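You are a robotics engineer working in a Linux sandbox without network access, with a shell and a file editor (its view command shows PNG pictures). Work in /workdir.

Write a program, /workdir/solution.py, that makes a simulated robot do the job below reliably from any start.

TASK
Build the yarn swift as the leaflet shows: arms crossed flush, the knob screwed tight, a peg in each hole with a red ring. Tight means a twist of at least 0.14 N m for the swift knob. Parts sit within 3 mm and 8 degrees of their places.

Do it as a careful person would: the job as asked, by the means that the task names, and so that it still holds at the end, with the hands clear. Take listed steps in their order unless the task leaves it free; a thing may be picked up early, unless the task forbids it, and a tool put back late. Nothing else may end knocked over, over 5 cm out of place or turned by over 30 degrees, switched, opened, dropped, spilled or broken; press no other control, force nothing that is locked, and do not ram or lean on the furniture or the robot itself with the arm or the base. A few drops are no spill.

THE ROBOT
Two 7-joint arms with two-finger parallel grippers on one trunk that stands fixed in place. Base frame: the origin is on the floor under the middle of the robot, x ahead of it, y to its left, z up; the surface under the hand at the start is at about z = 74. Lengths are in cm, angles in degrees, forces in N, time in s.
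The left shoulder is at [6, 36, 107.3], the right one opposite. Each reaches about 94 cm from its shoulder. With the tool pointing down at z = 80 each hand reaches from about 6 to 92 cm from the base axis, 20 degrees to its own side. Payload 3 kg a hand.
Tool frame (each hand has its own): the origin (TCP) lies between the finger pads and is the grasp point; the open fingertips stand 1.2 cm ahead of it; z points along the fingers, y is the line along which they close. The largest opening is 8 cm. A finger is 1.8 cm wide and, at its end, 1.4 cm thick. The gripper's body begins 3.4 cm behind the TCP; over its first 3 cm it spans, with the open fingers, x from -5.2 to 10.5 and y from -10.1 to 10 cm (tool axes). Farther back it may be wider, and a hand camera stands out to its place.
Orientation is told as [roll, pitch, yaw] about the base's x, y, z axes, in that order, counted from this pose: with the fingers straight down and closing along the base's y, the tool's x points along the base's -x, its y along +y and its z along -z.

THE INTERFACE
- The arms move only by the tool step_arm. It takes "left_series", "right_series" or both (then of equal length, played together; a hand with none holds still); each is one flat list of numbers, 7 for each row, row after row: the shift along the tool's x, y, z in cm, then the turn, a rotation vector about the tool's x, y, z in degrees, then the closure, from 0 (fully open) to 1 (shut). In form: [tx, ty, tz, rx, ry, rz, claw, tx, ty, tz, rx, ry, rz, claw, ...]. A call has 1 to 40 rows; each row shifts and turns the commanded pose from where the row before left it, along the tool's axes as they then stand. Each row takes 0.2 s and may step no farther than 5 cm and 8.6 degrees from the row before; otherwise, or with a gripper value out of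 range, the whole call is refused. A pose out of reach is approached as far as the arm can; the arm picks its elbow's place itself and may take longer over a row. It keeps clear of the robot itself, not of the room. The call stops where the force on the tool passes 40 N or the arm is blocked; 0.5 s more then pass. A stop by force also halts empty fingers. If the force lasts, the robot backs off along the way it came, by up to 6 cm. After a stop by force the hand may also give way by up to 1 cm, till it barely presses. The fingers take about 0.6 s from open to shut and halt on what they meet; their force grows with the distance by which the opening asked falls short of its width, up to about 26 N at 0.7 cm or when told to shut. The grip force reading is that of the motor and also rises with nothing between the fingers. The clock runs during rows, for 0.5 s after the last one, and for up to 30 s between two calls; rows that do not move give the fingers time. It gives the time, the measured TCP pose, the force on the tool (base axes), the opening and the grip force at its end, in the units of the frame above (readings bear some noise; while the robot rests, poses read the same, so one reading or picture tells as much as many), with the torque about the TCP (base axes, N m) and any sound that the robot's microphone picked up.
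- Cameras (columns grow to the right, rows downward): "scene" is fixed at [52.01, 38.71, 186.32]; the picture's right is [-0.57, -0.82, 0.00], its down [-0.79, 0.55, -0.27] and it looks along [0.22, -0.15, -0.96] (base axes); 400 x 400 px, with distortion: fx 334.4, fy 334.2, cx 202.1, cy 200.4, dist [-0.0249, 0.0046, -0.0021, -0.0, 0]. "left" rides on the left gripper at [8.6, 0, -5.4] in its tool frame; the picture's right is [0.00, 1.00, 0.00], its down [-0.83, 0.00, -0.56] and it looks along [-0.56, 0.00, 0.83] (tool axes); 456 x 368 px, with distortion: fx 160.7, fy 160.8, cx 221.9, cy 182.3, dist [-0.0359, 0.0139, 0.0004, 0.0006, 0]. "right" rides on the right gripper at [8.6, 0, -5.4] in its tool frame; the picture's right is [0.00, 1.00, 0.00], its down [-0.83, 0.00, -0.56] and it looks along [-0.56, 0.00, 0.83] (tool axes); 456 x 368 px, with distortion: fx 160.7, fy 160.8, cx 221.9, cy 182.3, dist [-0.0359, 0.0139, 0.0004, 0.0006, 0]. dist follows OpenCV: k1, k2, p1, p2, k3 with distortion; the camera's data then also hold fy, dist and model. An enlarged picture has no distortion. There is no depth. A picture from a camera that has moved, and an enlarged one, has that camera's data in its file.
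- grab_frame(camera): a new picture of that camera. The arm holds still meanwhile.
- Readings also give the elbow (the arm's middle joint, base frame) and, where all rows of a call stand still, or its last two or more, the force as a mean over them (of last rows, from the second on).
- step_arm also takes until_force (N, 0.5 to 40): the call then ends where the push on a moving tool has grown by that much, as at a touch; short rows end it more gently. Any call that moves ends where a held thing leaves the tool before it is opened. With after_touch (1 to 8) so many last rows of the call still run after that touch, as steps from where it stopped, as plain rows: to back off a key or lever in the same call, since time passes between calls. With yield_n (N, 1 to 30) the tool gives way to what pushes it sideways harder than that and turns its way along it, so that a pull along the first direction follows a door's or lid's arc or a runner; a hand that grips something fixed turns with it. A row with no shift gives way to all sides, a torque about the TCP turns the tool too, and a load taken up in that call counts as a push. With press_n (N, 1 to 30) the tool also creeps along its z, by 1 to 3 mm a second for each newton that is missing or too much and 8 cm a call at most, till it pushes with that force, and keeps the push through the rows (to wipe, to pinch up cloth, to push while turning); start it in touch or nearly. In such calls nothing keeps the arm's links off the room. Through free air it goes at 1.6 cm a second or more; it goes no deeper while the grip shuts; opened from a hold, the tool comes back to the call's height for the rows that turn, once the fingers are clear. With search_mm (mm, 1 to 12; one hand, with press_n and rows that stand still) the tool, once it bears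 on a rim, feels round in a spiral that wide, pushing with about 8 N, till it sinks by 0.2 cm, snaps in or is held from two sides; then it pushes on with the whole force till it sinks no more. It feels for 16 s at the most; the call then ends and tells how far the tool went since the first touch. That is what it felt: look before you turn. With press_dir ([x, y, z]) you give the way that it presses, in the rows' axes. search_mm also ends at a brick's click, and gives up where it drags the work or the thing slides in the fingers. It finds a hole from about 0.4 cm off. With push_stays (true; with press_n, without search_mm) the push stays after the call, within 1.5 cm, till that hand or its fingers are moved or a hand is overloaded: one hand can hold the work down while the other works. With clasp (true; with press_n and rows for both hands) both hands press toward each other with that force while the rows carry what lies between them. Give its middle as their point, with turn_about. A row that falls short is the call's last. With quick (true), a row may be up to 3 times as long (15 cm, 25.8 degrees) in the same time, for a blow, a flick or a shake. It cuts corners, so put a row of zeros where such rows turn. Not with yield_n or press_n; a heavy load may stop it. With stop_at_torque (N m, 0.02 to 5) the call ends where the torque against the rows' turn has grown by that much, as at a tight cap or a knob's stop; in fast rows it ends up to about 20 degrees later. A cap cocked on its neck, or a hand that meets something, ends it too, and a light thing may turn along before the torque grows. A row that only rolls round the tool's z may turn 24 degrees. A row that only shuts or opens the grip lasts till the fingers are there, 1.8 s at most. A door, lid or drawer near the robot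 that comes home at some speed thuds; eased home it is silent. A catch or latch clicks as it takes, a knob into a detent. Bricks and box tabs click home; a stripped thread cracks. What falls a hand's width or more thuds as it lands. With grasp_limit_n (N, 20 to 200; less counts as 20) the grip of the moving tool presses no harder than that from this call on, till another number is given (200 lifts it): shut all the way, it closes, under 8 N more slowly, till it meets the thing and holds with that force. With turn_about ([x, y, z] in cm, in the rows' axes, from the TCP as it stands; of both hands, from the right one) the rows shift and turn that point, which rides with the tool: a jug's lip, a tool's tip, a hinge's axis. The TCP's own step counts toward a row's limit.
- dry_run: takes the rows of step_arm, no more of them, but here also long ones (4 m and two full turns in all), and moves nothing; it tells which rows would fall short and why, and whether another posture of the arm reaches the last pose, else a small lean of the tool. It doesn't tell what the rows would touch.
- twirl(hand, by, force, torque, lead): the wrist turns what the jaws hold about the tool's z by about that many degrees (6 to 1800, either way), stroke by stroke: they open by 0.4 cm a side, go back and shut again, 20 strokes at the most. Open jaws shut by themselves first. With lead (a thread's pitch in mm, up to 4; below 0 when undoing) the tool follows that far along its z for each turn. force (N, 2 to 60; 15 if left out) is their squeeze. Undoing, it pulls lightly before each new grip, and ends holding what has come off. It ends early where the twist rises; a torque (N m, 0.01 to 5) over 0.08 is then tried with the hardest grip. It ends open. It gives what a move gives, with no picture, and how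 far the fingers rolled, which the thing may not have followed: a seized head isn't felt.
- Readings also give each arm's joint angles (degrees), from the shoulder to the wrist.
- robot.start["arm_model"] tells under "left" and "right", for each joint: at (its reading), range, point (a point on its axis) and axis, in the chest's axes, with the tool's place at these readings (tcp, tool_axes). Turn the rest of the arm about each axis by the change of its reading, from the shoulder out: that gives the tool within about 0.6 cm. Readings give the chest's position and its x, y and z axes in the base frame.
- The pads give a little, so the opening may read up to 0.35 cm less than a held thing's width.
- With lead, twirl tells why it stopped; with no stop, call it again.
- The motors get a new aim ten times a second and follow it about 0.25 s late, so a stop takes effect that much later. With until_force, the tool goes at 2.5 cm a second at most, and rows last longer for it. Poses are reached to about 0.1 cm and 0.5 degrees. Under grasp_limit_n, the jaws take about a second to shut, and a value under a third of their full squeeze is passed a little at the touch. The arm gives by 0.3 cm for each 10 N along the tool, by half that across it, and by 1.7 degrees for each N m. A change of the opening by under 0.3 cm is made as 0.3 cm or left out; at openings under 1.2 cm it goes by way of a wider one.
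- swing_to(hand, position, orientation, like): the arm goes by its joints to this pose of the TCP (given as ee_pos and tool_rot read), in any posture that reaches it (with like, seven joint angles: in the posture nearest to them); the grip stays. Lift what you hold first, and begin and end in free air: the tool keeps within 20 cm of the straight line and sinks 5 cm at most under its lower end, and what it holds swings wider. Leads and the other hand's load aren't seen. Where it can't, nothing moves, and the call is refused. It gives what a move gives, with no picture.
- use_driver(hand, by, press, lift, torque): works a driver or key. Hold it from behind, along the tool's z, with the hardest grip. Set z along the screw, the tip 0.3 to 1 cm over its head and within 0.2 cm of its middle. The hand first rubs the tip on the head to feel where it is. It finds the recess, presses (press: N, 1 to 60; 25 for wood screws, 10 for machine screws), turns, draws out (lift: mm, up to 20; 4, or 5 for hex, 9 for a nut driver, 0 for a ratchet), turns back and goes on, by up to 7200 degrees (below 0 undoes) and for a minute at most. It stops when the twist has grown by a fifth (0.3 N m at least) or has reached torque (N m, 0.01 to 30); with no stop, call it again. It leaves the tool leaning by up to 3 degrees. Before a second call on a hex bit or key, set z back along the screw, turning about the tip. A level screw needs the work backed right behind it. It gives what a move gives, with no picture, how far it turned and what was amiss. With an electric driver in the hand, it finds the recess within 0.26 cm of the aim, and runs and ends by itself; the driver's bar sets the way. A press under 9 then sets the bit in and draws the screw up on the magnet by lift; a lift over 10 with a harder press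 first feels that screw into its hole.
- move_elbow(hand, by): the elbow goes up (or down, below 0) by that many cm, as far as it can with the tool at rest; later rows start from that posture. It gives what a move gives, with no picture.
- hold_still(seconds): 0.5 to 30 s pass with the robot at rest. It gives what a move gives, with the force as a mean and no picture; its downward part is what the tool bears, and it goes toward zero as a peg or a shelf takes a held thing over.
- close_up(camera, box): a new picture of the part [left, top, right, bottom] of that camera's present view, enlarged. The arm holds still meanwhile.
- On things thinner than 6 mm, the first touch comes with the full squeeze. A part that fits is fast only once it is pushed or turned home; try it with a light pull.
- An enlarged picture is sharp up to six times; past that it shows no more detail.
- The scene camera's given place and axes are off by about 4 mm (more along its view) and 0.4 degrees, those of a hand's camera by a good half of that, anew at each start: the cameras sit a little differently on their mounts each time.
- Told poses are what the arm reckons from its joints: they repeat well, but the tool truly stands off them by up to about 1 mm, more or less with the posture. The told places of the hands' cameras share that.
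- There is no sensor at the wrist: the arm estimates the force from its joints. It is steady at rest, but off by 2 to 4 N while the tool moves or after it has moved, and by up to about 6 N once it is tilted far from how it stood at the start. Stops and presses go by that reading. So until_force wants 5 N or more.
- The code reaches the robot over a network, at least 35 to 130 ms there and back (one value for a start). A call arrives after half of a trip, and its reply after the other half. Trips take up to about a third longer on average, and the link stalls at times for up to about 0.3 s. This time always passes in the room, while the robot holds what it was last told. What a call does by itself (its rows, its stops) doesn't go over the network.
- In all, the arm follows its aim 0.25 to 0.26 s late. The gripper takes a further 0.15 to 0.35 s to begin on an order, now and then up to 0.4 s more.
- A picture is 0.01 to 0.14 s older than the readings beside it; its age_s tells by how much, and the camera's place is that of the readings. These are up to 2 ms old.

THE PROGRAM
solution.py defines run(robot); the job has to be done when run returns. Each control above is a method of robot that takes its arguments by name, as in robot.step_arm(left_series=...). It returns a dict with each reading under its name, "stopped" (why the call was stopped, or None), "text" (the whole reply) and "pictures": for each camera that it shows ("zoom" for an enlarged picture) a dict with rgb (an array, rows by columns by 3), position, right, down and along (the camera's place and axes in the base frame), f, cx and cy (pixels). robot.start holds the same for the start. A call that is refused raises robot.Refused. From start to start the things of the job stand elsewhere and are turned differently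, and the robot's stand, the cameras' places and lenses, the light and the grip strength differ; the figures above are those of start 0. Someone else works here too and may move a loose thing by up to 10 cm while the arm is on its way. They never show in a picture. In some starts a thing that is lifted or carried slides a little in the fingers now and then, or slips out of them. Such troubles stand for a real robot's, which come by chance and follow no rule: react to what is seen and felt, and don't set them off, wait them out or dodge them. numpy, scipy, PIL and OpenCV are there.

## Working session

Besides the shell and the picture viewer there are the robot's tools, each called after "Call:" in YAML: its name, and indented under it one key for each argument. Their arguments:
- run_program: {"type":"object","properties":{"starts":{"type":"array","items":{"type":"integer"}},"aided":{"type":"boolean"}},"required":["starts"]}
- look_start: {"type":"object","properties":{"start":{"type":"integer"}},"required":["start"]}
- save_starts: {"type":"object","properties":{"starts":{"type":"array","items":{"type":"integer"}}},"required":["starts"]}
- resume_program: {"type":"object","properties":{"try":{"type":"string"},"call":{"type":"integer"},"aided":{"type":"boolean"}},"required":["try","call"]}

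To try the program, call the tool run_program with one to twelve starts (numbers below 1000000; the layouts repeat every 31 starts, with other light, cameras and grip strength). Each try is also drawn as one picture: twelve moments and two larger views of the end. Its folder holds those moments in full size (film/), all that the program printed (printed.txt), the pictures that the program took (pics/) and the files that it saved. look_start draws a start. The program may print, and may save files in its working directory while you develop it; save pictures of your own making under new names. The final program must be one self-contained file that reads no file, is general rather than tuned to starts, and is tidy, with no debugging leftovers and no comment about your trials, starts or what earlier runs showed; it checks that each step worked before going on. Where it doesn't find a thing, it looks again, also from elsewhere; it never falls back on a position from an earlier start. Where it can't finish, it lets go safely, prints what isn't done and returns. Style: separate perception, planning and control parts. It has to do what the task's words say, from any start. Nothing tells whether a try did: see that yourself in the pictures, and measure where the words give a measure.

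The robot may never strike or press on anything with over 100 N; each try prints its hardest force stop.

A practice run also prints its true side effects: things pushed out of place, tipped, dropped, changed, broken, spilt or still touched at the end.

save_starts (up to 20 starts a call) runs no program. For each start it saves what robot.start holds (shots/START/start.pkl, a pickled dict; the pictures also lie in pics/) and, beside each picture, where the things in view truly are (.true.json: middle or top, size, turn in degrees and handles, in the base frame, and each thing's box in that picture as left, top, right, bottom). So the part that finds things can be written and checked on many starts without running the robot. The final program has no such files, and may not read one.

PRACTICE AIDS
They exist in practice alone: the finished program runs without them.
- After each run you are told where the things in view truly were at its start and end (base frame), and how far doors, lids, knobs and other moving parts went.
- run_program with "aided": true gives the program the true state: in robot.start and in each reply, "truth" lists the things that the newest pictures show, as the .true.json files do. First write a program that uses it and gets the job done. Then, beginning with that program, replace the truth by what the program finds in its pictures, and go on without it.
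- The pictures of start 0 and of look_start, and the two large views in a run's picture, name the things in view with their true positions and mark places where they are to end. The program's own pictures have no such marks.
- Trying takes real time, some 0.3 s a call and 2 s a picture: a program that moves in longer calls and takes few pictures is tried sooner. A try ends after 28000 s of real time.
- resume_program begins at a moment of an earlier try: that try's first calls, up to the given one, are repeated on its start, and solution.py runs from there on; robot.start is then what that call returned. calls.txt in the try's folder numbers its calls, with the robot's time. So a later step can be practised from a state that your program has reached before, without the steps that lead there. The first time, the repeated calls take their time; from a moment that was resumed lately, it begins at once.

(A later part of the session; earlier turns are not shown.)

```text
 620.6]    f053 r peg 2 sup 0.98 n372 [ 75.93 -31.05  74.29] y89.7 l0.0 d [ 0.05 -0.05  0.  ] [0. 0. 0.] 
[ 530  621.9]    -> reach_for right open 3.4 cost 2.9 tool [75.94, -31.06, 82.47] [0.0, 0.3, 41.2]
[ 531  623.4]    -> close width 1.27
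[ 532  625.2] plant right:peg 2
[ 538  630.5]    f054 r held peg 2 sup 0.91 n345 [ 62.87 -11.17  83.94] y23.9 l0.1 d [-0.02 -0.02  0.07] [-0.03  0.   -0.  ] 
[ 539  630.5]    f055 r lower arm sup 0.94 n946 [63.87  0.81 78.8 ] y86.5 l0.3 d [-0.01 -0.22 -0.08] [-0.02  0.13 -0.04] 
[ 545  637.1]    f056 r lower arm sup 0.97 n815 [63.86  0.83 78.8 ] y86.0 l0.2 d [ 0.01  0.   -0.  ] [-0.01 -0.03 -0.46] 
[ 545  637.1]    -> depth_in_hole 0.80
[ 551  643.3]    f057 r peg 2 sup 0.98 n368 [ 63.05 -11.17  79.3 ] y23.6 l0.1 d [-0.08  0.02 -0.06] [-0.07  0.07 -0.  ] 
[ 551  643.3] reach_for peg 1
[ 557  648.5]    f058 r peg 1 sup 0.93 n455 [ 75.86 -36.07  74.34] y89.7 l0.0 d [ 0.15 -0.38 -0.16] [0. 0. 0.] 
[ 569  659.4]    f059 r peg 1 sup 0.96 n360 [ 75.93 -36.05  74.26] y89.7 l0.0 d [ 0.01 -0.07 -0.08] [0. 0. 0.] 
[ 570  660.7]    -> reach_for right open 3.4 cost 2.6 tool [75.94, -36.08, 82.53] [0.3, 0.1, -0.4]
[ 571  661.9]    -> close width 1.30
[ 572  663.7] plant right:peg 1
[ 579  671.5]    f060 r held peg 1 sup 0.93 n338 [51.59  1.58 83.62] y39.7 l0.3 d [-0.04  0.    0.01] [ 0.05  0.17 -0.  ] 
[ 580  671.5]    f061 r upper arm sup 0.93 n969 [63.74  0.72 78.77] y-184.0 l0.1 d [0.03 0.23 0.03] [-0.17 -0.35 -0.47] 
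[ 585  677.3]    f062 r upper arm sup 0.94 n848 [63.75  0.69 78.82] y-184.0 l0.1 d [-0.02  0.02  0.04] [-0.08  0.03  0.01] 
[ 585  677.3]    -> depth_in_hole 0.84
[ 591  683.5]    f063 r peg 1 sup 0.88 n372 [51.75  1.52 79.28] y39.4 l0.3 d [-0.03 -0.01 -0.02] [-0.03 -0.26 -0.  ] 
[ 591  683.5] inspect
[ 596  691.6]    f064 l foot sup 0.88 n116 [63.86  0.88 73.71] y0.0 l0.0 d [ 0.04  0.1  -0.04] [0. 0. 0.] 
[ 597  691.6]    f065 l upper arm sup 0.79 n1294 [63.85  0.88 78.7 ] y-183.2 l0.0 d [ 0.01  0.   -0.01] [0.   0.   0.76] 
[ 598  691.6]    f066 l peg 1 sup 0.96 n390 [ 63.06 -10.81  79.26] y-0.0 l1.7 d [-0.13  0.29  0.05] [1.35 1.03 0.  ] 
[ 599  691.6]    f067 l peg 2 sup 0.94 n414 [64.54 12.92 79.3 ] y-0.0 l0.2 d [0.   0.05 0.09] [0.18 0.02 0.  ] 
[ 600  691.6]    f068 l peg 3 sup 0.96 n320 [75.53  0.28 79.2 ] y-0.0 l1.8 d [-0.3   0.08 -0.01] [0.6  1.72 0.  ] 
[ 601  691.6]    f069 l peg 4 sup 0.79 n386 [51.83  1.55 79.29] y-0.0 l0.3 d [-0.04 -0.01  0.09] [0.13 0.31 0.  ] 
The swift is built.
[ 602  696.4] end

start 136: the program ran to its end; ended at 695 s after 650 calls; force stops 0; side effects: none; picture: runs/021_start136/film.png
truly, at the start (base frame, cm): swift foot middle [75.5, -2.6, 78.2], turned 108.0 degrees; bearing ring middle [73.0, -24.3, 74.5], turned 24.0 degrees; lower swift arm middle [84.8, 18.2, 75.0], turned -157.0 degrees; upper swift arm middle [84.2, 47.0, 75.0], turned -37.0 degrees; skein peg middle [81.0, -21.0, 79.9], turned -90.0 degrees; skein peg middle [81.0, -26.0, 79.9], turned -90.0 degrees; skein peg middle [81.0, -31.0, 79.9], turned -90.0 degrees; skein peg middle [81.0, -36.0, 79.9], turned -90.0 degrees; swift knob middle [63.5, -26.5, 75.3], turned 134.0 degrees
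truly, at the end (base frame, cm): swift foot middle [66.9, -2.2, 78.2], turned 57.0 degrees; lower swift arm middle [66.9, -2.2, 80.0], turned 51.0 degrees; upper swift arm middle [66.9, -2.2, 80.0], turned -39.0 degrees; skein peg middle [57.5, 5.3, 84.9], turned -77.0 degrees; skein peg middle [76.3, -9.7, 84.9], turned -121.0 degrees; skein peg middle [74.3, 7.2, 84.9], turned -62.0 degrees; skein peg middle [59.4, -11.6, 84.9], turned -110.0 degrees; swift knob middle [66.9, -2.2, 82.5], turned 62.0 degrees
 f059 r peg 1 sup 0.97 n380 [ 81.06 -35.89  74.43] y-269.7 l0.0 d [ 0.11 -0.04 -0.04] [0. 0. 0.] 
[ 576  627.4]    -> reach_for right open 3.4 cost 3.2 tool [81.07, -35.87, 82.68] [-0.2, 0.1, 45.1]
[ 577  628.6]    -> close width 1.26
[ 578  630.3] plant right:peg 1
[ 584  635.9]    f060 r held peg 1 sup 0.94 n342 [ 59.35 -11.52  84.05] y24.5 l0.7 d [-0.03 -0.    0.02] [0.08 0.36 0.  ] 
[ 585  635.9]    f061 r lower arm sup 0.88 n826 [66.77 -2.12 78.94] y52.0 l0.5 d [ 0.04  0.   -0.02] [0.08 0.54 0.27] 
[ 592  642.7]    f062 r lower arm sup 0.92 n570 [66.77 -2.13 78.93] y52.0 l0.4 d [-0.01 -0.   -0.01] [ 0.11 -0.21  0.01] 
[ 592  642.7]    -> depth_in_hole 0.71
[ 598  648.2]    f063 r peg 1 sup 0.91 n370 [ 59.43 -11.61  79.54] y24.6 l0.4 d [ 0.02 -0.05 -0.01] [ 0.02 -0.39  0.  ] 
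[ 598  648.2] reach_for peg 2
[ 604  653.1]    f064 r peg 2 sup 0.96 n457 [ 81.01 -30.97  74.49] y-269.7 l0.0 d [ 0.3   0.13 -0.01] [0. 0. 0.] 
[ 612  660.1]    f065 r peg 2 sup 0.95 n358 [ 81.07 -30.97  74.42] y-269.7 l0.0 d [-0.   -0.06 -0.07] [0. 0. 0.] 
[ 617  664.2]    -> reach_for right open 3.4 cost 4.2 tool [81.07, -30.9, 82.79] [0.0, -3.7, 4.1]
[ 618  665.4]    -> close width 1.28
[ 619  667.1] plant right:peg 2
[ 626  675.2]    f066 r held peg 2 sup 0.92 n341 [74.05  7.37 83.94] y32.4 l0.3 d [-0.05  0.03  0.07] [ 0.1  -0.14  0.  ] 
[ 627  675.2]    f067 r lower arm sup 0.95 n581 [66.9  -2.24 79.11] y52.0 l0.4 d [-0.01 -0.17  0.17] [-0.05 -0.17  0.03] 
[ 634  682.0]    f068 r lower arm sup 0.94 n468 [66.93 -2.24 79.11] y52.0 l0.4 d [ 0.02 -0.03  0.01] [-0.    0.01 -0.07] 
[ 634  682.0]    -> depth_in_hole 0.69
[ 640  687.3]    f069 r peg 2 sup 0.95 n366 [74.3   7.2  79.45] y32.4 l0.2 d [-0.   -0.03 -0.08] [-0.    0.24 -0.  ] 
[ 640  687.3] inspect
[ 644  690.6]    f070 r foot sup 0.94 n115 [66.75 -2.17 73.97] y0.0 l0.0 d [-0.   -0.01  0.  ] [0. 0. 0.] 
[ 645  690.6]    f071 r upper arm sup 0.88 n1212 [66.85 -2.17 78.93] y-218.2 l0.0 d [-0.08 -0.06 -0.04] [0.   0.   0.83] 
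[ 646  690.6]    f072 r peg 1 sup 0.72 n342 [ 59.4  -11.64  79.5 ] y0.0 l0.4 d [ 0.06 -0.04  0.04] [-0.15  0.34  0.  ] 
[ 647  690.6]    f073 r peg 2 sup 0.91 n156 [74.11  7.24 79.32] y-0.0 l0.2 d [-0.05 -0.03 -0.15] [-0.11  0.17 -0.  ] 
[ 648  690.6]    f074 r peg 3 sup 0.88 n370 [76.33 -9.58 79.37] y-0.0 l0.1 d [ 0.05  0.01 -0.06] [-0.13  0.04 -0.  ] 
[ 649  690.6]    f075 r peg 4 sup 0.96 n414 [57.4   5.19 79.55] y-0.0 l0.3 d [-0.01 -0.06  0.12] [0.29 0.16 0.  ] 
The swift is built.
[ 650  694.8] end

start 137: the program ran to its end; ended at 754 s after 699 calls; force stops 0; side effects: none; picture: runs/021_start137/film.png
truly, at the start (base frame, cm): swift foot middle [83.9, 1.1, 78.2], turned 84.0 degrees; bearing ring middle [85.1, -34.3, 74.5], turned -138.0 degrees; lower swift arm middle [81.3, 25.8, 75.0], turned -45.0 degrees; upper swift arm middle [77.2, 53.8, 75.0], turned -18.0 degrees; skein peg middle [76.0, -11.0, 79.9], turned -90.0 degrees; skein peg middle [76.0, -16.0, 79.9], turned -90.0 degrees; skein peg middle [76.0, -21.0, 79.9], turned -90.0 degrees; skein peg middle [76.0, -26.0, 79.9], turned -90.0 degrees; swift knob middle [63.7, -7.3, 75.3], turned -17.0 degrees
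truly, at the end (base frame, cm): swift foot middle [62.1, 16.1, 78.2], turned 27.0 degrees; lower swift arm middle [62.1, 16.2, 80.0], turned -125.0 degrees; upper swift arm middle [62.1, 16.2, 80.0], turned -35.0 degrees; skein peg middle [52.3, 23.1, 84.9], turned -86.0 degrees; skein peg middle [76.0, -16.0, 79.9], turned -90.0 degrees; skein peg middle [55.2, 6.3, 84.9], turned -97.0 degrees; skein peg middle [71.8, 9.2, 84.9], turned -78.0 degrees; swift knob middle [62.1, 16.1, 82.5], turned 98.0 degrees
peg 3 [ 76.  -15.9  74.5] foot [62.1 15.9 74. ] ring [62.2 16.  78. ] lower arm [62.1 15.9 79. ] upper arm [62.1 16.  79. ] knob [62.1 15.9 81.1] peg 1 [55.1  6.2 79.5] peg 2 [71.8  8.9 79.5] peg 4 [52.3 23.  79.3]
setback: no peg can be brought to a hole
[ 651  702.4] look_around
[ 664  720.5] survey s084
[ 664  720.5] inspect
[ 669  725.8]    f085 l foot sup 0.89 n114 [62.13 15.91 73.97] y0.0 l0.0 d [ 0.01 -0.01 -0.  ] [0. 0. 0.] 
[ 670  725.8]    f086 l upper arm sup 0.76 n1215 [62.09 15.95 78.99] y-216.0 l0.0 d [ 0.05 -0.    0.02] [0. 0. 1.] 
[ 671  725.8]    f087 l peg 1 sup 0.93 n416 [55.16  6.21 79.48] y-0.0 l0.5 d [ 0.08 -0.    0.02] [-0.32 -0.35  0.  ] 
[ 672  725.8]    f088 l peg 2 sup 0.22 n368 [68.89 26.02 79.4 ] y-0.0 l0.9 d [-0.3   0.4  -0.07] [-0.86 -0.04 -0.  ] FAIL
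[ 673  725.8]    f089 l peg 2 sup 0.82 n370 [71.85  8.85 79.46] y-0.0 l1.0 d [ 0.05 -0.05 -0.02] [-0.44 -0.91 -0.  ] 
[ 674  725.8]    f090 l peg 4 sup 0.82 n278 [52.32 22.97 79.27] y0.0 l0.7 d [-0.06 -0.03 -0.22] [-0.49  0.46 -0.  ] 
[ 674  725.8]    -> take_stock missing [] rack [ 76.  -18.4  74. ] peg 3 [ 76.  -15.9  74.5] foot [62.1 15.9 74. ] ring [62.2 16.  78. ] lower arm [62.1 15.9 79. ] upper arm [62.1 15.9 79. ] knob [62.1 15.9 81.1] peg 1 [55.2  6.2 79.5] peg 2 [71.9  8.8 79.5] peg 4 [52.3 23.  79.3]
setback: no peg can be brought to a hole
[ 674  725.8] look_around
[ 688  744.6] survey s091
[ 688  744.6] inspect
[ 693  750.0]    f092 l foot sup 0.91 n114 [62.11 15.93 73.94] y0.0 l0.0 d [-0.02  0.02 -0.02] [0. 0. 0.] 
[ 694  750.0]    f093 l upper arm sup 0.74 n1219 [62.07 15.97 78.99] y-216.0 l0.0 d [ 0.06 -0.    0.05] [0. 0. 0.] 
[ 695  750.0]    f094 l peg 1 sup 0.94 n418 [55.14  6.21 79.48] y-0.0 l0.4 d [ 0.08 -0.01  0.03] [-0.31 -0.32  0.  ] 
[ 696  750.0]    f095 l peg 2 sup 0.25 n372 [68.9  25.89 79.29] y-0.0 l2.7 d [-0.27  0.26 -0.15] [-2.36 -1.24 -0.  ] FAIL
[ 697  750.0]    f096 l peg 2 sup 0.88 n370 [71.82  8.87 79.44] y-0.0 l0.8 d [ 0.04 -0.04 -0.05] [-0.35 -0.71 -0.  ] 
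[ 698  750.0]    f097 l peg 4 sup 0.81 n278 [52.31 23.   79.28] y0.0 l0.5 d [-0.05 -0.02 -0.21] [-0.42  0.34 -0.  ] 
[ 698  750.0]    -> take_stock missing [] rack [ 76.  -18.4  74. ] peg 3 [ 76.  -15.9  74.5] foot [62.1 15.9 73.9] ring [62.2 16.1 77.9] lower arm [62.1 15.9 78.9] upper arm [62.1 16.  79. ] knob [62.1 15.9 81.1] peg 1 [55.1  6.2 79.5] peg 2 [71.8  8.9 79.4] peg 4 [52.3 23.  79.3]
setback: no peg can be brought to a hole
Not done: peg 3 isn't in a red hole
[ 699  754.0] end

start 138: the program ran to its end; ended at 905 s after 858 calls; force stops 0; side effects: none; picture: runs/021_start138/film.png
truly, at the start (base frame, cm): swift foot middle [72.1, 6.2, 78.2], turned 171.0 degrees; bearing ring middle [84.2, -6.2, 74.5], turned 94.0 degrees; lower swift arm middle [79.3, 21.8, 75.0], turned 170.0 degrees; upper swift arm middle [92.8, 36.9, 75.0], turned -171.0 degrees; skein peg middle [81.0, -16.0, 79.9], turned -90.0 degrees; skein peg middle [81.0, -21.0, 79.9], turned -90.0 degrees; skein peg middle [81.0, -26.0, 79.9], turned -90.0 degrees; skein peg middle [81.0, -31.0, 79.9], turned -90.0 degrees; swift knob middle [72.1, -34.3, 75.3], turned 98.0 degrees
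truly, at the end (base frame, cm): swift foot middle [66.1, -0.2, 78.2], turned 85.0 degrees; lower swift arm middle [66.1, -0.2, 80.0], turned 27.0 degrees; upper swift arm middle [66.1, -0.2, 80.0], turned 117.0 degrees; skein peg middle [60.7, 10.5, 84.9], turned -94.0 degrees; skein peg middle [55.4, -5.6, 84.9], turned -83.0 degrees; skein peg middle [71.5, -11.0, 84.9], turned -121.0 degrees; skein peg middle [76.8, 5.1, 84.9], turned -65.0 degrees; swift knob middle [66.1, -0.2, 82.5], turned 153.0 degrees
upper arm sup 0.90 n1163 [66.14 -0.21 79.05] y-243.1 l0.0 d [-0.05 -0.02 -0.06] [ 0.    0.   -0.14] 
[ 822  874.0]    f127 r peg 1 sup 0.56 n210 [55.06 -5.76 79.28] y0.0 l2.0 d [-0.33 -0.15 -0.32] [-0.78  1.83 -0.  ] FAIL
[ 823  874.0]    f128 r peg 1 sup 0.99 n366 [76.79  5.11 79.54] y0.0 l0.4 d [-0.02 -0.13 -0.06] [-0.2   0.29  0.  ] 
[ 824  874.0]    f129 r peg 2 sup 0.93 n418 [ 71.54 -10.92  79.62] y-0.0 l0.5 d [-0.02 -0.01  0.07] [-0.1 -0.5  0. ] 
[ 825  874.0]    f130 r peg 3 sup 0.92 n420 [60.69 10.43 79.74] y0.0 l1.0 d [-0.02 -0.07  0.19] [ 0.9  -0.35 -0.  ] 
setback: no peg can be brought to a hole
[ 825  874.0] look_around
[ 839  892.8] survey s131
[ 839  892.8] inspect
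[ 844  898.6]    f132 r foot sup 0.94 n120 [66.14 -0.19 74.09] y0.0 l0.0 d [ 0.05 -0.01 -0.01] [0. 0. 0.] 
[ 845  898.6]    f133 r upper arm sup 0.90 n1163 [66.16 -0.23 79.05] y-243.2 l0.0 d [-0.04  0.   -0.04] [ 0.    0.   -0.16] 
[ 846  898.6]    f134 r peg 1 sup 0.64 n166 [55.38 -5.68 79.21] y0.0 l0.3 d [-0.06 -0.07 -0.38] [-0.25  0.1   0.  ] 
[ 847  898.6]    f135 r peg 2 sup 0.99 n372 [76.81  5.09 79.54] y0.0 l0.4 d [-0.04 -0.13 -0.05] [-0.22  0.36 -0.  ] 
[ 848  898.6]    f136 r peg 3 sup 0.91 n418 [ 71.56 -10.94  79.66] y-0.0 l0.6 d [-0.03 -0.01  0.11] [-0.11 -0.57  0.  ] 
[ 849  898.6]    f137 r peg 4 sup 0.94 n420 [60.72 10.41 79.73] y0.0 l1.0 d [-0.02 -0.07  0.18] [ 0.89 -0.36 -0.  ] 
[ 849  898.6]    -> take_stock missing [] rack [ 80.9 -23.5  74. ] foot [66.1 -0.2 74.1] ring [66.2 -0.2 78.1] lower arm [66.1 -0.2 79.1] upper arm [66.2 -0.2 79.1] knob [66.1 -0.2 81.3] peg 1 [55.4 -5.7 79.2] peg 2 [76.8  5.1 79.5] peg 3 [ 71.6 -10.9  79.7] peg 4 [60.7 10.4 79.7]
[ 849  898.6] inspect
[ 852  900.8]    f138 r foot sup 0.94 n119 [66.14 -0.2  74.09] y0.0 l0.0 d [-0.   -0.01  0.01] [0. 0. 0.] 
[ 853  900.8]    f139 r upper arm sup 0.90 n1163 [66.16 -0.23 79.06] y-243.2 l0.0 d [-0.04 -0.   -0.04] [ 0.    0.   -0.16] 
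[ 854  900.8]    f140 r peg 1 sup 0.56 n212 [55.06 -5.8  79.24] y0.0 l2.1 d [-0.37 -0.18 -0.35] [-0.92  1.93 -0.  ] FAIL
[ 855  900.8]    f141 r peg 1 sup 0.99 n368 [76.83  5.09 79.52] y0.0 l0.5 d [-0.02 -0.13 -0.07] [-0.27  0.39  0.  ] 
[ 856  900.8]    f142 r peg 2 sup 0.94 n418 [ 71.57 -10.96  79.64] y-0.0 l0.6 d [-0.01 -0.02  0.09] [-0.13 -0.57  0.  ] 
[ 857  900.8]    f143 r peg 3 sup 0.95 n420 [60.73 10.42 79.72] y0.0 l1.0 d [-0.01 -0.06  0.16] [ 0.88 -0.38 -0.  ] 
setback: no peg can be brought to a hole
Not done: peg 4 isn't in a red hole
[ 858  905.1] end

start 141: the program ran to its end; ended at 618 s after 579 calls; force stops 0; side effects: none; picture: runs/021_start141/film.png
truly, at the start (base frame, cm): swift foot middle [74.5, 3.5, 78.2], turned -175.0 degrees; bearing ring middle [62.9, 16.7, 74.5], turned 116.0 degrees; lower swift arm middle [73.5, 30.7, 75.0], turned -9.0 degrees; upper swift arm middle [78.2, 46.5, 75.0], turned -170.0 degrees; skein peg middle [76.0, -16.0, 79.9], turned -90.0 degrees; skein peg middle [76.0, -21.0, 79.9], turned -90.0 degrees; skein peg middle [76.0, -26.0, 79.9], turned -90.0 degrees; skein peg middle [76.0, -31.0, 79.9], turned -90.0 degrees; swift knob middle [67.3, -13.9, 75.3], turned -19.0 degrees
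truly, at the end (base frame, cm): swift foot middle [63.1, 2.1, 78.2], turned 164.0 degrees; lower swift arm middle [63.2, 2.1, 80.0], turned -91.0 degrees; upper swift arm middle [63.2, 2.1, 80.0], turned 179.0 degrees; skein peg middle [63.3, 14.1, 84.9], turned -94.0 degrees; skein peg middle [63.1, -9.9, 84.9], turned -114.0 degrees; skein peg middle [51.2, 2.3, 84.9], turned -94.0 degrees; skein peg middle [75.2, 1.9, 84.9], turned -66.0 degrees; swift knob middle [63.1, 2.1, 82.5], turned 118.0 degrees
3]    f052 r peg 2 sup 0.98 n374 [ 75.98 -25.94  74.31] y-269.8 l0.0 d [ 0.03 -0.04 -0.02] [0. 0. 0.] 
[ 500  541.6]    -> reach_for right open 3.4 cost 3.0 tool [75.94, -25.97, 82.52] [0.0, 0.0, 45.9]
[ 501  542.8]    -> close width 1.24
[ 502  544.5] plant right:peg 2
[ 509  551.9]    f053 r held peg 2 sup 0.85 n346 [50.94  2.13 84.07] y40.5 l0.2 d [-0.03  0.03  0.12] [ 0.12 -0.02  0.  ] 
[ 510  551.9]    f054 r upper arm sup 0.90 n1105 [63.1   2.28 78.81] y-180.0 l0.2 d [-0.02 -0.16 -0.06] [-0.11 -0.1   0.17] 
[ 519  560.2]    f055 r upper arm sup 0.93 n946 [63.14  2.27 78.8 ] y-180.2 l0.1 d [-0.04  0.02 -0.  ] [ 0.    0.15 -0.21] 
[ 519  560.2]    -> depth_in_hole 0.74
[ 525  565.6]    f056 r peg 2 sup 0.96 n412 [51.16  2.34 79.37] y40.2 l0.5 d [0.09 0.01 0.04] [-0.04 -0.48  0.  ] 
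[ 525  565.6] reach_for peg 1
[ 532  572.2]    f057 r peg 1 sup 0.94 n465 [ 75.92 -30.98  74.36] y-269.8 l0.0 d [ 0.12 -0.04 -0.14] [0. 0. 0.] 
[ 543  581.6]    f058 r peg 1 sup 0.92 n368 [ 75.96 -30.95  74.34] y-269.8 l0.0 d [ 0.03 -0.04 -0.02] [0. 0. 0.] 
[ 548  585.8]    -> reach_for right open 3.4 cost 3.1 tool [75.94, -30.9, 82.6] [-0.2, -0.1, 4.2]
[ 549  587.0]    -> close width 1.30
[ 550  588.8] plant right:peg 1
[ 556  594.4]    f059 r held peg 1 sup 0.88 n342 [75.05  2.29 83.67] y28.9 l0.3 d [0.01 0.05 0.01] [0.05 0.22 0.  ] 
[ 557  594.4]    f060 r upper arm sup 0.92 n685 [63.13  2.01 78.76] y-180.5 l0.3 d [-0.04  0.27 -0.05] [ 0.16  0.42 -0.52] 
[ 562  599.7]    f061 r upper arm sup 0.97 n530 [63.15  2.   78.77] y-180.4 l0.3 d [-0.02  0.01  0.01] [ 0.15 -0.05  0.05] 
[ 562  599.7]    -> depth_in_hole 0.81
[ 568  605.3]    f062 r peg 1 sup 0.94 n368 [75.16  1.92 79.27] y29.0 l0.0 d [ 0.04 -0.   -0.06] [-0.03  0.04 -0.  ] 
[ 568  605.3] inspect
[ 573  613.9]    f063 l foot sup 0.83 n113 [63.12  1.96 73.81] y0.0 l0.0 d [ 0.02 -0.22  0.  ] [0. 0. 0.] 
[ 574  613.9]    f064 l upper arm sup 0.79 n1307 [63.17  1.97 78.83] y-181.5 l0.0 d [-0.05 -0.02  0.02] [0.   0.   2.55] 
[ 575  613.9]    f065 l peg 1 sup 0.95 n394 [62.81 -9.76 79.37] y-0.0 l1.1 d [-0.01  0.27  0.06] [ 0.92  0.54 -0.  ] 
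[ 576  613.9]    f066 l peg 2 sup 0.96 n418 [63.43 13.98 79.4 ] y0.0 l0.2 d [0.   0.03 0.09] [ 0.13 -0.14 -0.  ] 
[ 577  613.9]    f067 l peg 3 sup 0.89 n264 [75.08  1.7  79.23] y-0.0 l1.1 d [-0.09  0.03 -0.1 ] [ 0.37  1.01 -0.  ] 
[ 578  613.9]    f068 l peg 4 sup 0.79 n400 [51.2   2.26 79.39] y0.0 l0.1 d [ 0.03 -0.02  0.06] [-0.01  0.12  0.  ] 
The swift is built.
[ 579  618.2] end

start 142: the program ran to its end; ended at 979 s after 950 calls; force stops 0; side effects: none; picture: runs/021_start142/film.png
truly, at the start (base frame, cm): swift foot middle [75.8, 34.2, 78.2], turned -97.0 degrees; bearing ring middle [80.0, 11.1, 74.5], turned -115.0 degrees; lower swift arm middle [73.5, 49.1, 75.0], turned -3.0 degrees; upper swift arm middle [85.4, 62.2, 75.0], turned -178.0 degrees; skein peg middle [76.0, -1.0, 79.9], turned -90.0 degrees; skein peg middle [76.0, -6.0, 79.9], turned -90.0 degrees; skein peg middle [76.0, -11.0, 79.9], turned -90.0 degrees; skein peg middle [76.0, -16.0, 79.9], turned -90.0 degrees; swift knob middle [71.9, 6.4, 75.3], turned 168.0 degrees
truly, at the end (base frame, cm): swift foot middle [61.2, 27.0, 78.2], turned -118.0 degrees; lower swift arm middle [61.2, 27.0, 80.0], turned -66.0 degrees; upper swift arm middle [61.2, 27.0, 80.0], turned -156.0 degrees; skein peg middle [66.1, 16.0, 84.9], turned -94.0 degrees; skein peg middle [72.1, 31.9, 84.9], turned -63.0 degrees; skein peg middle [53.4, 14.7, 74.7], turned -81.0 degrees; skein peg middle [50.3, 22.1, 84.9], turned -52.0 degrees; swift knob middle [61.2, 27.0, 82.5], turned -117.0 degrees
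03  927.2]    f156 l peg 3 sup 0.83 n404 [50.34 22.01 79.54] y-0.0 l0.1 d [0.03 0.02 0.04] [-0.09 -0.06 -0.  ] 
[ 903  927.2]    -> take_stock missing ['peg 4'] rack [76.  -8.6 74. ] foot [61.3 27.  73.9] ring [61.3 27.  77.9] lower arm [61.3 27.  78.9] upper arm [61.2 27.  79. ] knob [61.3 27.  81.2] peg 1 [66.  16.3 79.4] peg 2 [71.9 32.1 79.4] peg 3 [50.3 22.  79.5]
[ 916  945.6] survey s157
[ 916  945.6] inspect
[ 921  951.9]    f158 l foot sup 0.91 n103 [61.23 27.01 73.92] y0.0 l0.0 d [-0.07  0.    0.06] [0. 0. 0.] 
[ 922  951.9]    f159 l upper arm sup 0.78 n1311 [61.17 27.02 78.99] y-155.1 l0.0 d [ 0.05 -0.04  0.07] [ 0.    0.   -0.07] 
[ 923  951.9]    f160 l peg 1 sup 0.96 n406 [65.99 16.32 79.45] y-0.0 l1.6 d [-0.3   0.19  0.03] [ 1.02  1.26 -0.  ] 
[ 924  951.9]    f161 l peg 2 sup 0.22 n420 [56.4  38.   79.49] y0.0 l0.9 d [0.23 0.1  0.07] [-0.81  0.43  0.  ] FAIL
[ 925  951.9]    f162 l peg 2 sup 0.77 n186 [71.82 32.04 79.49] y0.0 l0.1 d [-0.24 -0.04 -0.01] [-0.06  0.11  0.  ] 
[ 926  951.9]    f163 l peg 3 sup 0.83 n406 [50.33 21.98 79.53] y-0.0 l0.1 d [0.04 0.02 0.04] [-0.1  -0.05 -0.  ] 
[ 926  951.9]    -> take_stock missing ['peg 4'] rack [76.  -8.6 74. ] foot [61.2 27.  73.9] ring [61.2 27.  77.9] lower arm [61.2 27.  78.9] upper arm [61.2 27.  79. ] knob [61.2 27.  81.2] peg 1 [66.  16.3 79.5] peg 2 [71.8 32.  79.5] peg 3 [50.3 22.  79.5]
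[ 939  970.0] survey s164
[ 939  970.0] inspect
[ 944  975.4]    f165 l foot sup 0.90 n101 [61.26 27.02 73.91] y0.0 l0.0 d [ 0.03  0.01 -0.01] [0. 0. 0.] 
[ 945  975.4]    f166 l upper arm sup 0.77 n1312 [61.18 27.04 79.  ] y-155.1 l0.0 d [ 0.06 -0.05  0.09] [ 0.    0.   -0.09] 
[ 946  975.4]    f167 l peg 1 sup 0.97 n408 [66.   16.34 79.45] y-0.0 l1.6 d [-0.31  0.2   0.04] [ 1.03  1.27 -0.  ] 
[ 947  975.4]    f168 l peg 2 sup 0.18 n422 [56.44 38.04 79.46] y0.0 l1.0 d [0.23 0.14 0.05] [-0.99 -0.16  0.  ] FAIL
[ 948  975.4]    f169 l peg 2 sup 0.80 n224 [72.03 32.09 79.56] y0.0 l0.4 d [-0.04 -0.01  0.06] [ 0.06 -0.4   0.  ] 
[ 949  975.4]    f170 l peg 3 sup 0.77 n402 [50.34 22.01 79.53] y-0.0 l0.1 d [0.04 0.02 0.03] [-0.07 -0.04 -0.  ] 
[ 949  975.4]    -> take_stock missing ['peg 4'] rack [76.  -8.6 74. ] foot [61.3 27.  73.9] ring [61.3 27.1 77.9] lower arm [61.3 27.  78.9] upper arm [61.2 27.  79. ] knob [61.3 27.  81.2] peg 1 [66.  16.3 79.4] peg 2 [72.  32.1 79.6] peg 3 [50.3 22.  79.5]
not found: peg 4
setback: no peg can be brought to a hole
Not done: peg 4 isn't in a red hole
[ 950  978.6] end
```

```bash
cd /workdir && for s in 127 131 142; do echo "== $s"; grep -n -B7 -A2 -m3 -E "setback" runs/021_start$s/printed.txt | cut -c1-190 | grep -v "take_stock" | head -48; done
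```

```text
== 127
155-[ 610  664.5] inspect
156-[ 615  673.3]    f069 l foot sup 0.86 n117 [65.56  6.89 73.94] y0.0 l0.0 d [-0.07 -0.08  0.11] [0. 0. 0.] 
157-[ 616  673.3]    f070 l upper arm sup 0.80 n1225 [65.48  6.89 78.99] y-189.9 l0.0 d [0.08 0.02 0.05] [0.   0.   0.06] 
158-[ 617  673.3]    f071 l peg 1 sup 0.99 n416 [63.35 -4.91 79.47] y-0.0 l0.4 d [-0.14  0.03  0.03] [-0.29 -0.22  0.  ] 
159-[ 618  673.3]    f072 l peg 2 sup 0.92 n416 [67.42 18.62 79.51] y0.0 l1.1 d [-0.21 -0.09  0.07] [-0.43  1.01 -0.  ] 
160-[ 619  673.3]    f073 l peg 3 sup 0.91 n360 [77.19  4.91 79.27] y-0.0 l2.1 d [-0.11  0.1  -0.22] [ 0.79  1.9  -0.  ] 
161-[ 620  673.3]    f074 l peg 4 sup 0.32 n286 [53.96  8.7  79.38] y-0.0 l2.2 d [ 0.3  -0.26 -0.11] [-0.68 -2.04 -0.02] FAIL
162:setback: no peg can be brought to a hole
163-[ 620  673.3] look_around
164-[ 633  692.2] survey s075
--
185-[ 686  749.3]    f091 l upper arm sup 0.82 n1224 [65.47  6.87 79.  ] y-189.9 l0.0 d [ 0.04  0.03 -0.01] [0.   0.   0.06] 
186-[ 687  749.3]    f092 l peg 1 sup 0.99 n376 [63.29 -4.83 79.48] y0.0 l0.1 d [-0.15  0.09 -0.03] [0.14 0.02 0.  ] 
187-[ 688  749.3]    f093 l peg 2 sup 0.90 n416 [67.4  18.6  79.52] y0.0 l1.1 d [-0.18 -0.12  0.01] [-0.41  1.01 -0.  ] 
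188-[ 689  749.3]    f094 l peg 3 sup 0.91 n360 [77.18  4.89 79.29] y-0.0 l2.0 d [-0.1   0.09 -0.21] [ 0.74  1.81 -0.  ] 
189-[ 690  749.3]    f095 l peg 4 sup 0.31 n284 [53.92  8.67 79.34] y-0.0 l1.1 d [ 0.27 -0.28 -0.17] [-0.62 -0.91 -0.01] FAIL
191-not found: peg 4
192:setback: no peg can be brought to a hole
193-[ 690  749.3] look_around
194-[ 703  768.0] survey s096
--
215-[ 755  824.1]    f112 l upper arm sup 0.81 n1228 [65.48  6.88 78.98] y-190.0 l0.0 d [ 0.03  0.04 -0.02] [0.   0.   0.05] 
216-[ 756  824.1]    f113 l peg 1 sup 0.95 n376 [63.31 -4.85 79.45] y0.0 l0.1 d [-0.13  0.06 -0.05] [ 0.07 -0.03  0.  ] 
217-[ 757  824.1]    f114 l peg 2 sup 0.94 n412 [67.63 18.68 79.58] y0.0 l0.5 d [ 0.04 -0.05  0.08] [ 0.17 -0.52  0.  ] 
218-[ 758  824.1]    f115 l peg 3 sup 0.89 n360 [77.2   4.9  79.28] y-0.0 l1.9 d [-0.1   0.09 -0.21] [ 0.75  1.78 -0.  ] 
219-[ 759  824.1]    f116 l peg 4 sup 0.39 n292 [53.9   9.02 79.23] y0.0 l1.3 d [ 0.24  0.07 -0.25] [ 1.26 -0.22  0.01] FAIL
221-not found: peg 4
222:setback: no peg can be brought to a hole
223-[ 759  824.1] look_around
224-[ 772  842.9] survey s117
== 131
122-[ 482  543.5]    f051 r lower arm sup 0.90 n944 [61.11  8.86 79.06] y73.0 l5.5 d [0.11 0.   0.12] [-0.39 -5.78  0.41] 
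123-[ 482  543.5]    -> depth_in_hole -0.51
124-[ 484  546.2]    SOUND heard: thud, thud
125-[ 485  547.2]    SOUND heard: thud, thud
126-[ 488  547.2]    f052 r held peg 2 sup 0.56 n338 [57.48 -2.61 84.25] y32.9 l1.5 d [-0.08  0.01  0.1 ] [-0.06 -1.18  0.  ] FAIL
127-[ 490  547.2]    f053 r held peg 2 sup 0.91 n368 [57.52 -2.59 83.46] y32.9 l1.7 d [-0.03 -0.   -0.69] [-0.09 -1.37 -0.01] 
128-[ 491  547.2]    f054 r lower arm sup 0.54 n1054 [60.78  8.86 78.94] y77.4 l0.6 d [0.02 0.32 0.01] [-0.48 -0.07  4.88] FAIL
129:setback: the lower arm isn't where it was last seen
130-[ 491  547.2] look_around
131-[ 499  563.6]    STOP stopped in row 10 (right hand): the held thing left the tool; the commanded pose is now th [62.06, -25.76, 102.98] [1.1, -0.3, 0.4]
132-[ 499  563.6]    SOUND heard: thud
133:setback: the peg 2 slipped out of the fingers
134-[ 499  563.6] look_around
135-[ 500  564.8]    SOUND heard: thud, thud
--
168-[ 591  661.0]    -> close width 1.30
169-[ 592  662.8] plant right:peg 1
170-[ 600  672.2]    f078 r held peg 1 sup 0.88 n340 [49.19 11.1  83.97] y47.7 l0.3 d [-0.04  0.08 -0.  ] [ 0.09 -0.06  0.  ] 
171-[ 601  672.2]    f079 r upper arm sup 0.93 n1100 [61.03  8.86 78.91] y-191.1 l0.2 d [ 0.02 -0.02 -0.06] [-0.24 -0.05 -0.11] 
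172-[ 606  677.7]    f080 r upper arm sup 0.91 n967 [61.    8.88 78.93] y-190.9 l0.2 d [ 0.03 -0.02  0.01] [0.   0.03 0.24] 
173-[ 606  677.7]    -> depth_in_hole 0.82
174-[ 612  683.5]    f081 r peg 1 sup 0.90 n416 [49.2  11.15 79.54] y47.4 l0.8 d [-0.06  0.03  0.12] [ 0.02 -0.79 -0.  ] 
175:setback: no peg can be brought to a hole
176-[ 612  683.5] look_around
177-[ 625  703.1] survey s082
== 142
131-[ 535  558.0]    -> close width 1.30
132-[ 536  559.8] plant left:peg 3
133-[ 542  565.5]    f056 l held peg 3 sup 0.95 n342 [72.18 31.79 83.91] y-3.8 l0.8 d [-0.1  -0.07  0.04] [-0.21  0.18 -0.  ] 
134-[ 543  565.5]    f057 l upper arm sup 0.91 n659 [61.23 26.88 78.91] y-155.2 l0.2 d [ 0.03  0.07 -0.03] [0.1  0.4  0.96] 
135-[ 550  572.2]    f058 l upper arm sup 0.94 n527 [61.22 26.89 78.91] y-155.2 l0.2 d [ 0.   -0.01  0.  ] [ 0.02 -0.05 -0.04] 
136-[ 550  572.2]    -> depth_in_hole 0.67
137-[ 556  577.7]    f059 l peg 3 sup 0.88 n376 [72.12 31.86 79.41] y-3.6 l0.3 d [ 0.01 -0.06 -0.05] [-0.07 -0.3   0.  ] 
138:setback: no peg can be brought to a hole
139-[ 556  577.7] look_around
140-[ 569  594.3] survey s060
--
172-[ 648  668.0]    -> close width 1.25
173-[ 649  669.7] plant right:peg 1
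174-[ 655  676.2]    f083 r held peg 1 sup 0.88 n346 [50.15 21.99 83.97] y52.9 l0.5 d [-0.03  0.02  0.  ] [ 0.11  0.33 -0.  ] 
175-[ 656  676.2]    f084 r upper arm sup 0.91 n874 [61.28 26.92 78.95] y-156.1 l0.1 d [-0.03  0.17 -0.04] [-0.13 -0.02 -0.86] 
176-[ 665  684.5]    f085 r upper arm sup 0.88 n583 [61.29 26.94 78.98] y-155.9 l0.1 d [-0.02 -0.02  0.03] [0.12 0.15 0.15] 
177-[ 665  684.5]    -> depth_in_hole 0.81
178-[ 671  690.0]    f086 r peg 1 sup 0.83 n370 [50.38 22.09 79.44] y52.7 l0.3 d [ 0.07 -0.04 -0.01] [ 0.07 -0.31 -0.  ] 
179:setback: no peg can be brought to a hole
180-[ 671  690.0] look_around
181-[ 685  709.0] survey s087
--
202-[ 737  760.5]    f103 l upper arm sup 0.77 n1314 [61.19 27.06 79.  ] y-155.1 l0.0 d [ 0.04 -0.03  0.06] [ 0.    0.   -0.09] 
203-[ 738  760.5]    f104 l peg 1 sup 0.95 n408 [66.01 16.35 79.47] y-0.0 l1.6 d [-0.29  0.19  0.02] [ 1.01  1.2  -0.  ] 
204-[ 739  760.5]    f105 l peg 2 sup 0.17 n418 [56.43 38.01 79.48] y0.0 l0.6 d [0.24 0.08 0.03] [-0.47  0.42 -0.  ] FAIL
205-[ 740  760.5]    f106 l peg 2 sup 0.85 n192 [71.87 32.07 79.47] y0.0 l0.1 d [-0.21 -0.04 -0.03] [ 0.02 -0.06  0.  ] 
206-[ 741  760.5]    f107 l peg 3 sup 0.78 n406 [50.35 22.02 79.53] y-0.0 l0.1 d [0.04 0.02 0.03] [-0.08 -0.06  0.  ] 
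208-not found: peg 4
209:setback: no peg can be brought to a hole
210-[ 741  760.5] look_around
211-[ 754  777.5] survey s108
```

```bash
cd /workdir && echo == 127; sed -n 112,154p runs/021_start127/printed.txt | cut -c1-170; echo == 131; sed -n 108,123p runs/021_start131/printed.txt | cut -c1-170; echo == 142; sed -n 102,126p runs/021_start142/printed.txt | cut -c1-170; for s in runs/021*; do echo $s; grep -E "SOUND|slipped" $s/printed.txt | cut -c1-100; done
```

```text
== 127
[ 448  512.5]    f044 r peg 3 sup 0.89 n410 [54.26 10.77 79.43] y44.1 l0.7 d [ 0.04 -0.04  0.11] [ 0.05 -0.67  0.  ] 
[ 448  512.5] reach_for peg 1
[ 454  519.1]    f045 r peg 1 sup 0.95 n482 [ 81.05 -25.97  74.33] y-269.7 l0.0 d [-0.1  -0.03 -0.17] [0. 0. 0.] 
[ 461  526.4]    f046 r peg 1 sup 0.98 n374 [ 81.12 -25.93  74.31] y-269.7 l0.0 d [ 0.04 -0.06 -0.03] [0. 0. 0.] 
[ 466  530.7]    -> reach_for right open 3.4 cost 3.0 tool [81.14, -25.89, 82.48] [-0.1, 0.2, 45.1]
[ 467  531.9]    -> close width 1.25
[ 468  533.7] plant right:peg 1
[ 474  538.9]    f047 r held peg 1 sup 0.83 n350 [61.57 -4.58 83.99] y30.0 l0.7 d [-0.13 -0.03  0.23] [-0.01 -0.54 -0.  ] 
[ 475  538.9]    f048 r lower arm sup 0.83 n1096 [65.63  6.93 78.86] y71.4 l0.2 d [-0.03 -0.01  0.03] [ 0.02  0.2  -0.01] 
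[ 481  545.4]    f049 r lower arm sup 0.86 n951 [65.64  7.   78.98] y71.8 l4.3 d [0.07 0.01 0.11] [-1.08 -4.4   0.47] 
[ 481  545.4]    -> depth_in_hole 0.02
[ 487  549.3]    f050 r held peg 1 sup 0.92 n343 [61.94 -4.45 83.86] y29.6 l0.7 d [ 0.05 -0.01 -0.22] [-0.12  0.76 -0.  ] 
[ 488  549.3]    f051 r lower arm sup 0.86 n1083 [65.62  6.94 78.87] y76.6 l0.2 d [0.01 0.01 0.01] [-0.03 -0.01  5.23] 
[ 494  556.6]    f052 r lower arm sup 0.91 n968 [65.65  6.99 78.9 ] y76.0 l2.6 d [ 0.05 -0.02  0.03] [ 0.14 -2.8  -0.63] 
[ 494  556.6]    -> depth_in_hole 0.24
[ 496  560.1]    SOUND heard: thud, thud
[ 500  561.2]    f053 r held peg 1 sup 0.91 n343 [62.76 -4.65 84.02] y29.2 l0.6 d [-0.02  0.01 -0.01] [0.03 0.05 0.  ] 
[ 501  561.2]    f054 r lower arm sup 0.87 n1096 [65.57  6.96 78.85] y80.6 l0.2 d [ 0.01  0.05 -0.02] [-0.01  0.04  3.92] 
[ 510  570.0]    f055 r lower arm sup 0.91 n968 [65.58  6.96 78.87] y80.6 l0.2 d [ 0.   -0.01  0.01] [ 0.01 -0.07  0.01] 
[ 510  570.0]    -> depth_in_hole 0.68
[ 516  575.9]    f056 r peg 1 sup 0.93 n370 [63.54 -4.89 79.39] y29.5 l0.1 d [-0.06  0.02 -0.01] [ 0.02 -0.05  0.  ] 
[ 516  575.9] reach_for peg 2
[ 522  580.8]    f057 r peg 2 sup 0.93 n440 [ 81.04 -20.99  74.35] y-269.7 l0.0 d [-0.12 -0.04 -0.15] [0. 0. 0.] 
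[ 534  592.1]    f058 r peg 2 sup 0.93 n349 [ 81.14 -20.96  74.35] y-269.7 l0.0 d [ 0.04 -0.1   0.  ] [0. 0. 0.] 
[ 539  596.4]    -> reach_for right open 3.4 cost 4.9 tool [81.21, -20.93, 82.63] [0.0, -7.8, 18.9]
[ 540  597.8]    -> close width 1.25
[ 541  599.5] plant right:peg 2
[ 548  607.0]    f059 r held peg 2 sup 0.90 n348 [77.36  4.99 83.77] y29.7 l0.2 d [-0.04 -0.02 -0.05] [ 0.07  0.05 -0.  ] 
[ 549  607.0]    f060 r upper arm sup 0.92 n708 [65.58  7.   78.81] y-189.0 l0.2 d [ 0.01 -0.05  0.02] [0.12 0.31 0.43] 
[ 558  615.6]    f061 r upper arm sup 0.94 n582 [65.54  6.97 78.8 ] y-188.8 l0.2 d [ 0.04  0.03 -0.01] [-0.08  0.01  0.26] 
[ 558  615.6]    -> depth_in_hole 0.76
[ 564  621.2]    f062 r peg 2 sup 0.92 n416 [77.4   5.2  79.38] y29.8 l0.6 d [0.01 0.09 0.05] [ 0.18 -0.59  0.  ] 
[ 564  621.2] reach_for peg 4
[ 571  627.8]    f063 r peg 4 sup 0.96 n460 [ 81.01 -11.01  74.4 ] y-269.7 l0.0 d [-0.14 -0.06 -0.1 ] [0. 0. 0.] 
[ 582  637.9]    f064 r peg 4 sup 0.93 n350 [ 81.09 -10.95  74.33] y-269.7 l0.0 d [ 0.06 -0.08 -0.06] [0. 0. 0.] 
[ 586  641.3]    -> reach_for right open 3.4 cost 4.9 tool [81.09, -10.97, 82.65] [0.1, -7.8, 18.3]
[ 587  642.7]    -> close width 1.25
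[ 588  644.5] plant right:peg 4
[ 594  650.2]    f065 r held peg 4 sup 0.90 n344 [67.48 18.82 83.82] y41.6 l0.3 d [-0.01 -0.03  0.01] [ 0.   0.1 -0. ] 
[ 595  650.2]    f066 r lower arm sup 0.90 n713 [65.5   7.   78.92] y80.5 l0.2 d [0.02 0.08 0.07] [ 0.13 -0.18 -0.45] 
[ 604  658.9]    f067 r lower arm sup 0.94 n591 [65.51  7.01 78.92] y80.7 l0.1 d [ 0.02 -0.01 -0.  ] [-0.04 -0.02  0.16] 
[ 604  658.9]    -> depth_in_hole 0.78
[ 610  664.5]    f068 r peg 4 sup 0.89 n376 [67.35 18.81 79.37] y41.7 l0.0 d [-0.11  0.06 -0.04] [ 0.01  0.04 -0.  ] 
== 131
[ 421  485.5] plant right:peg 3
[ 427  492.1]    f043 r held peg 3 sup 0.83 n349 [49.38 12.09 84.31] y48.2 l0.3 d [-0.07  0.08  0.22] [ 0.13 -0.26  0.  ] 
[ 428  492.1]    f044 r upper arm sup 0.94 n965 [61.09  8.78 78.93] y-197.2 l0.3 d [ 0.01 -0.07 -0.01] [-0.23 -0.02 -0.24] 
[ 437  500.9]    f045 r upper arm sup 0.94 n811 [61.1   8.79 78.92] y-197.3 l0.3 d [-0.01 -0.02 -0.01] [-0.04  0.03 -0.16] 
[ 437  500.9]    -> depth_in_hole 0.73
[ 443  506.5]    f046 r peg 3 sup 0.92 n414 [49.61 12.34 79.57] y47.9 l1.1 d [0.02 0.02 0.14] [ 0.25 -1.03 -0.  ] 
[ 443  506.5] reach_for peg 2
[ 449  512.4]    f047 r peg 2 sup 0.91 n500 [ 75.94 -31.01  74.4 ] y89.9 l0.0 d [-0.34 -0.14 -0.1 ] [0. 0. 0.] 
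[ 461  523.4]    f048 r peg 2 sup 0.95 n388 [ 75.98 -30.93  74.38] y89.9 l0.0 d [ 0.08 -0.04 -0.02] [0. 0. 0.] 
[ 466  527.8]    -> reach_for right open 3.4 cost 3.0 tool [75.89, -30.9, 82.57] [0.0, 0.4, 49.0]
[ 467  529.0]    -> close width 1.28
[ 468  530.8] plant right:peg 2
[ 474  536.4]    f049 r held peg 2 sup 0.60 n340 [57.18 -2.96 83.99] y33.0 l1.4 d [-0.3   0.04  0.16] [-0.07  1.33 -0.  ] 
[ 475  536.4]    f050 r lower arm sup 0.89 n1079 [61.07  8.75 78.94] y72.6 l0.3 d [-0.01  0.11  0.06] [-0.04  0.28 -0.29] 
[ 482  543.5]    f051 r lower arm sup 0.90 n944 [61.11  8.86 79.06] y73.0 l5.5 d [0.11 0.   0.12] [-0.39 -5.78  0.41] 
[ 482  543.5]    -> depth_in_hole -0.51
== 142
[ 411  444.9]    f039 r peg 2 sup 0.95 n494 [ 76.04 -11.01  74.43] y-269.9 l0.0 d [ 0.29 -0.28 -0.07] [0. 0. 0.] 
[ 423  455.5]    f040 r peg 2 sup 0.96 n388 [ 76.04 -11.02  74.45] y-269.9 l0.0 d [-0.01 -0.    0.02] [0. 0. 0.] 
[ 424  456.5]    -> reach_for right open 3.4 cost 2.8 tool [76.05, -11.04, 82.64] [-0.1, -0.2, 57.4]
[ 425  457.6]    -> close width 1.30
[ 426  459.4] plant right:peg 2
[ 433  467.4]    f041 r held peg 2 sup 0.90 n343 [49.86 22.25 83.97] y52.9 l0.9 d [-0.03  0.05  0.03] [0.16 0.58 0.  ] 
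[ 434  467.4]    f042 r upper arm sup 0.91 n987 [61.22 26.96 78.95] y-157.4 l0.2 d [-0.05  0.13 -0.03] [-0.09 -0.15 -0.79] 
[ 443  475.6]    f043 r upper arm sup 0.92 n678 [61.24 26.96 78.98] y-157.7 l0.1 d [-0.01  0.01  0.03] [-0.01  0.11 -0.34] 
[ 443  475.6]    -> depth_in_hole 0.78
[ 449  481.2]    f044 r peg 2 sup 0.94 n410 [50.13 22.43 79.52] y52.9 l0.5 d [0.06 0.06 0.04] [-0.02 -0.55  0.  ] 
[ 449  481.2] reach_for peg 4
[ 455  486.3]    f045 r peg 4 sup 0.95 n481 [76.03 -1.03 74.44] y-269.9 l0.0 d [ 0.27 -0.29 -0.06] [0. 0. 0.] 
[ 465  495.2]    f046 r peg 4 sup 0.99 n388 [76.04 -1.02 74.46] y-269.9 l0.0 d [ 0.01 -0.01  0.02] [0. 0. 0.] 
[ 470  499.2]    -> reach_for right open 3.4 cost 3.8 tool [76.06, -1.0, 82.63] [0.1, -0.1, 41.8]
[ 471  500.5]    -> close width 1.25
[ 472  502.2] plant right:peg 4
[ 478  506.8]    f047 r held peg 4 sup 0.94 n346 [65.74 15.92 83.94] y41.2 l0.1 d [-0.01  0.04  0.01] [0.04 0.23 0.  ] 
[ 479  506.8]    f048 r lower arm sup 0.94 n1084 [61.24 27.   78.99] y-247.4 l0.2 d [-0.08 -0.07  0.04] [ 0.01  0.19 -0.03] 
[ 488  515.1]    f049 r lower arm sup 0.95 n928 [61.24 27.01 79.08] y-247.2 l3.2 d [ 0.01 -0.01  0.09] [-1.41 -3.01  0.26] 
[ 488  515.1]    -> depth_in_hole 0.23
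[ 494  518.7]    f050 r held peg 4 sup 0.92 n346 [65.91 16.01 84.22] y40.8 l0.3 d [0.11 0.04 0.02] [ 0.09 -0.22  0.  ] 
[ 495  518.7]    f051 r lower arm sup 0.93 n1088 [61.25 27.01 79.02] y-246.1 l0.2 d [ 0.01 -0.01  0.03] [ 0.01 -0.01  1.33] 
[ 504  527.0]    f052 r lower arm sup 0.96 n918 [61.23 26.99 79.  ] y-246.2 l0.1 d [-0.01  0.02 -0.02] [ 0.01 -0.04 -0.11] 
[ 504  527.0]    -> depth_in_hole 0.86
[ 510  532.2]    f053 r peg 4 sup 0.99 n366 [66.12 15.99 79.49] y41.0 l0.1 d [-0.02 -0.05 -0.07] [ 0.03 -0.06  0.  ] 
runs/021_start124
runs/021_start127
[ 496  560.1]    SOUND heard: thud, thud
runs/021_start129
setback: the lower arm slipped out of the fingers
runs/021_start131
[ 484  546.2]    SOUND heard: thud, thud
[ 485  547.2]    SOUND heard: thud, thud
[ 499  563.6]    SOUND heard: thud
setback: the peg 2 slipped out of the fingers
[ 500  564.8]    SOUND heard: thud, thud
runs/021_start132
setback: the knob slipped out of the fingers
runs/021_start133
runs/021_start134
runs/021_start136
runs/021_start137
runs/021_start138
setback: the lower arm slipped out of the fingers
setback: the upper arm slipped out of the fingers
runs/021_start141
runs/021_start142
```

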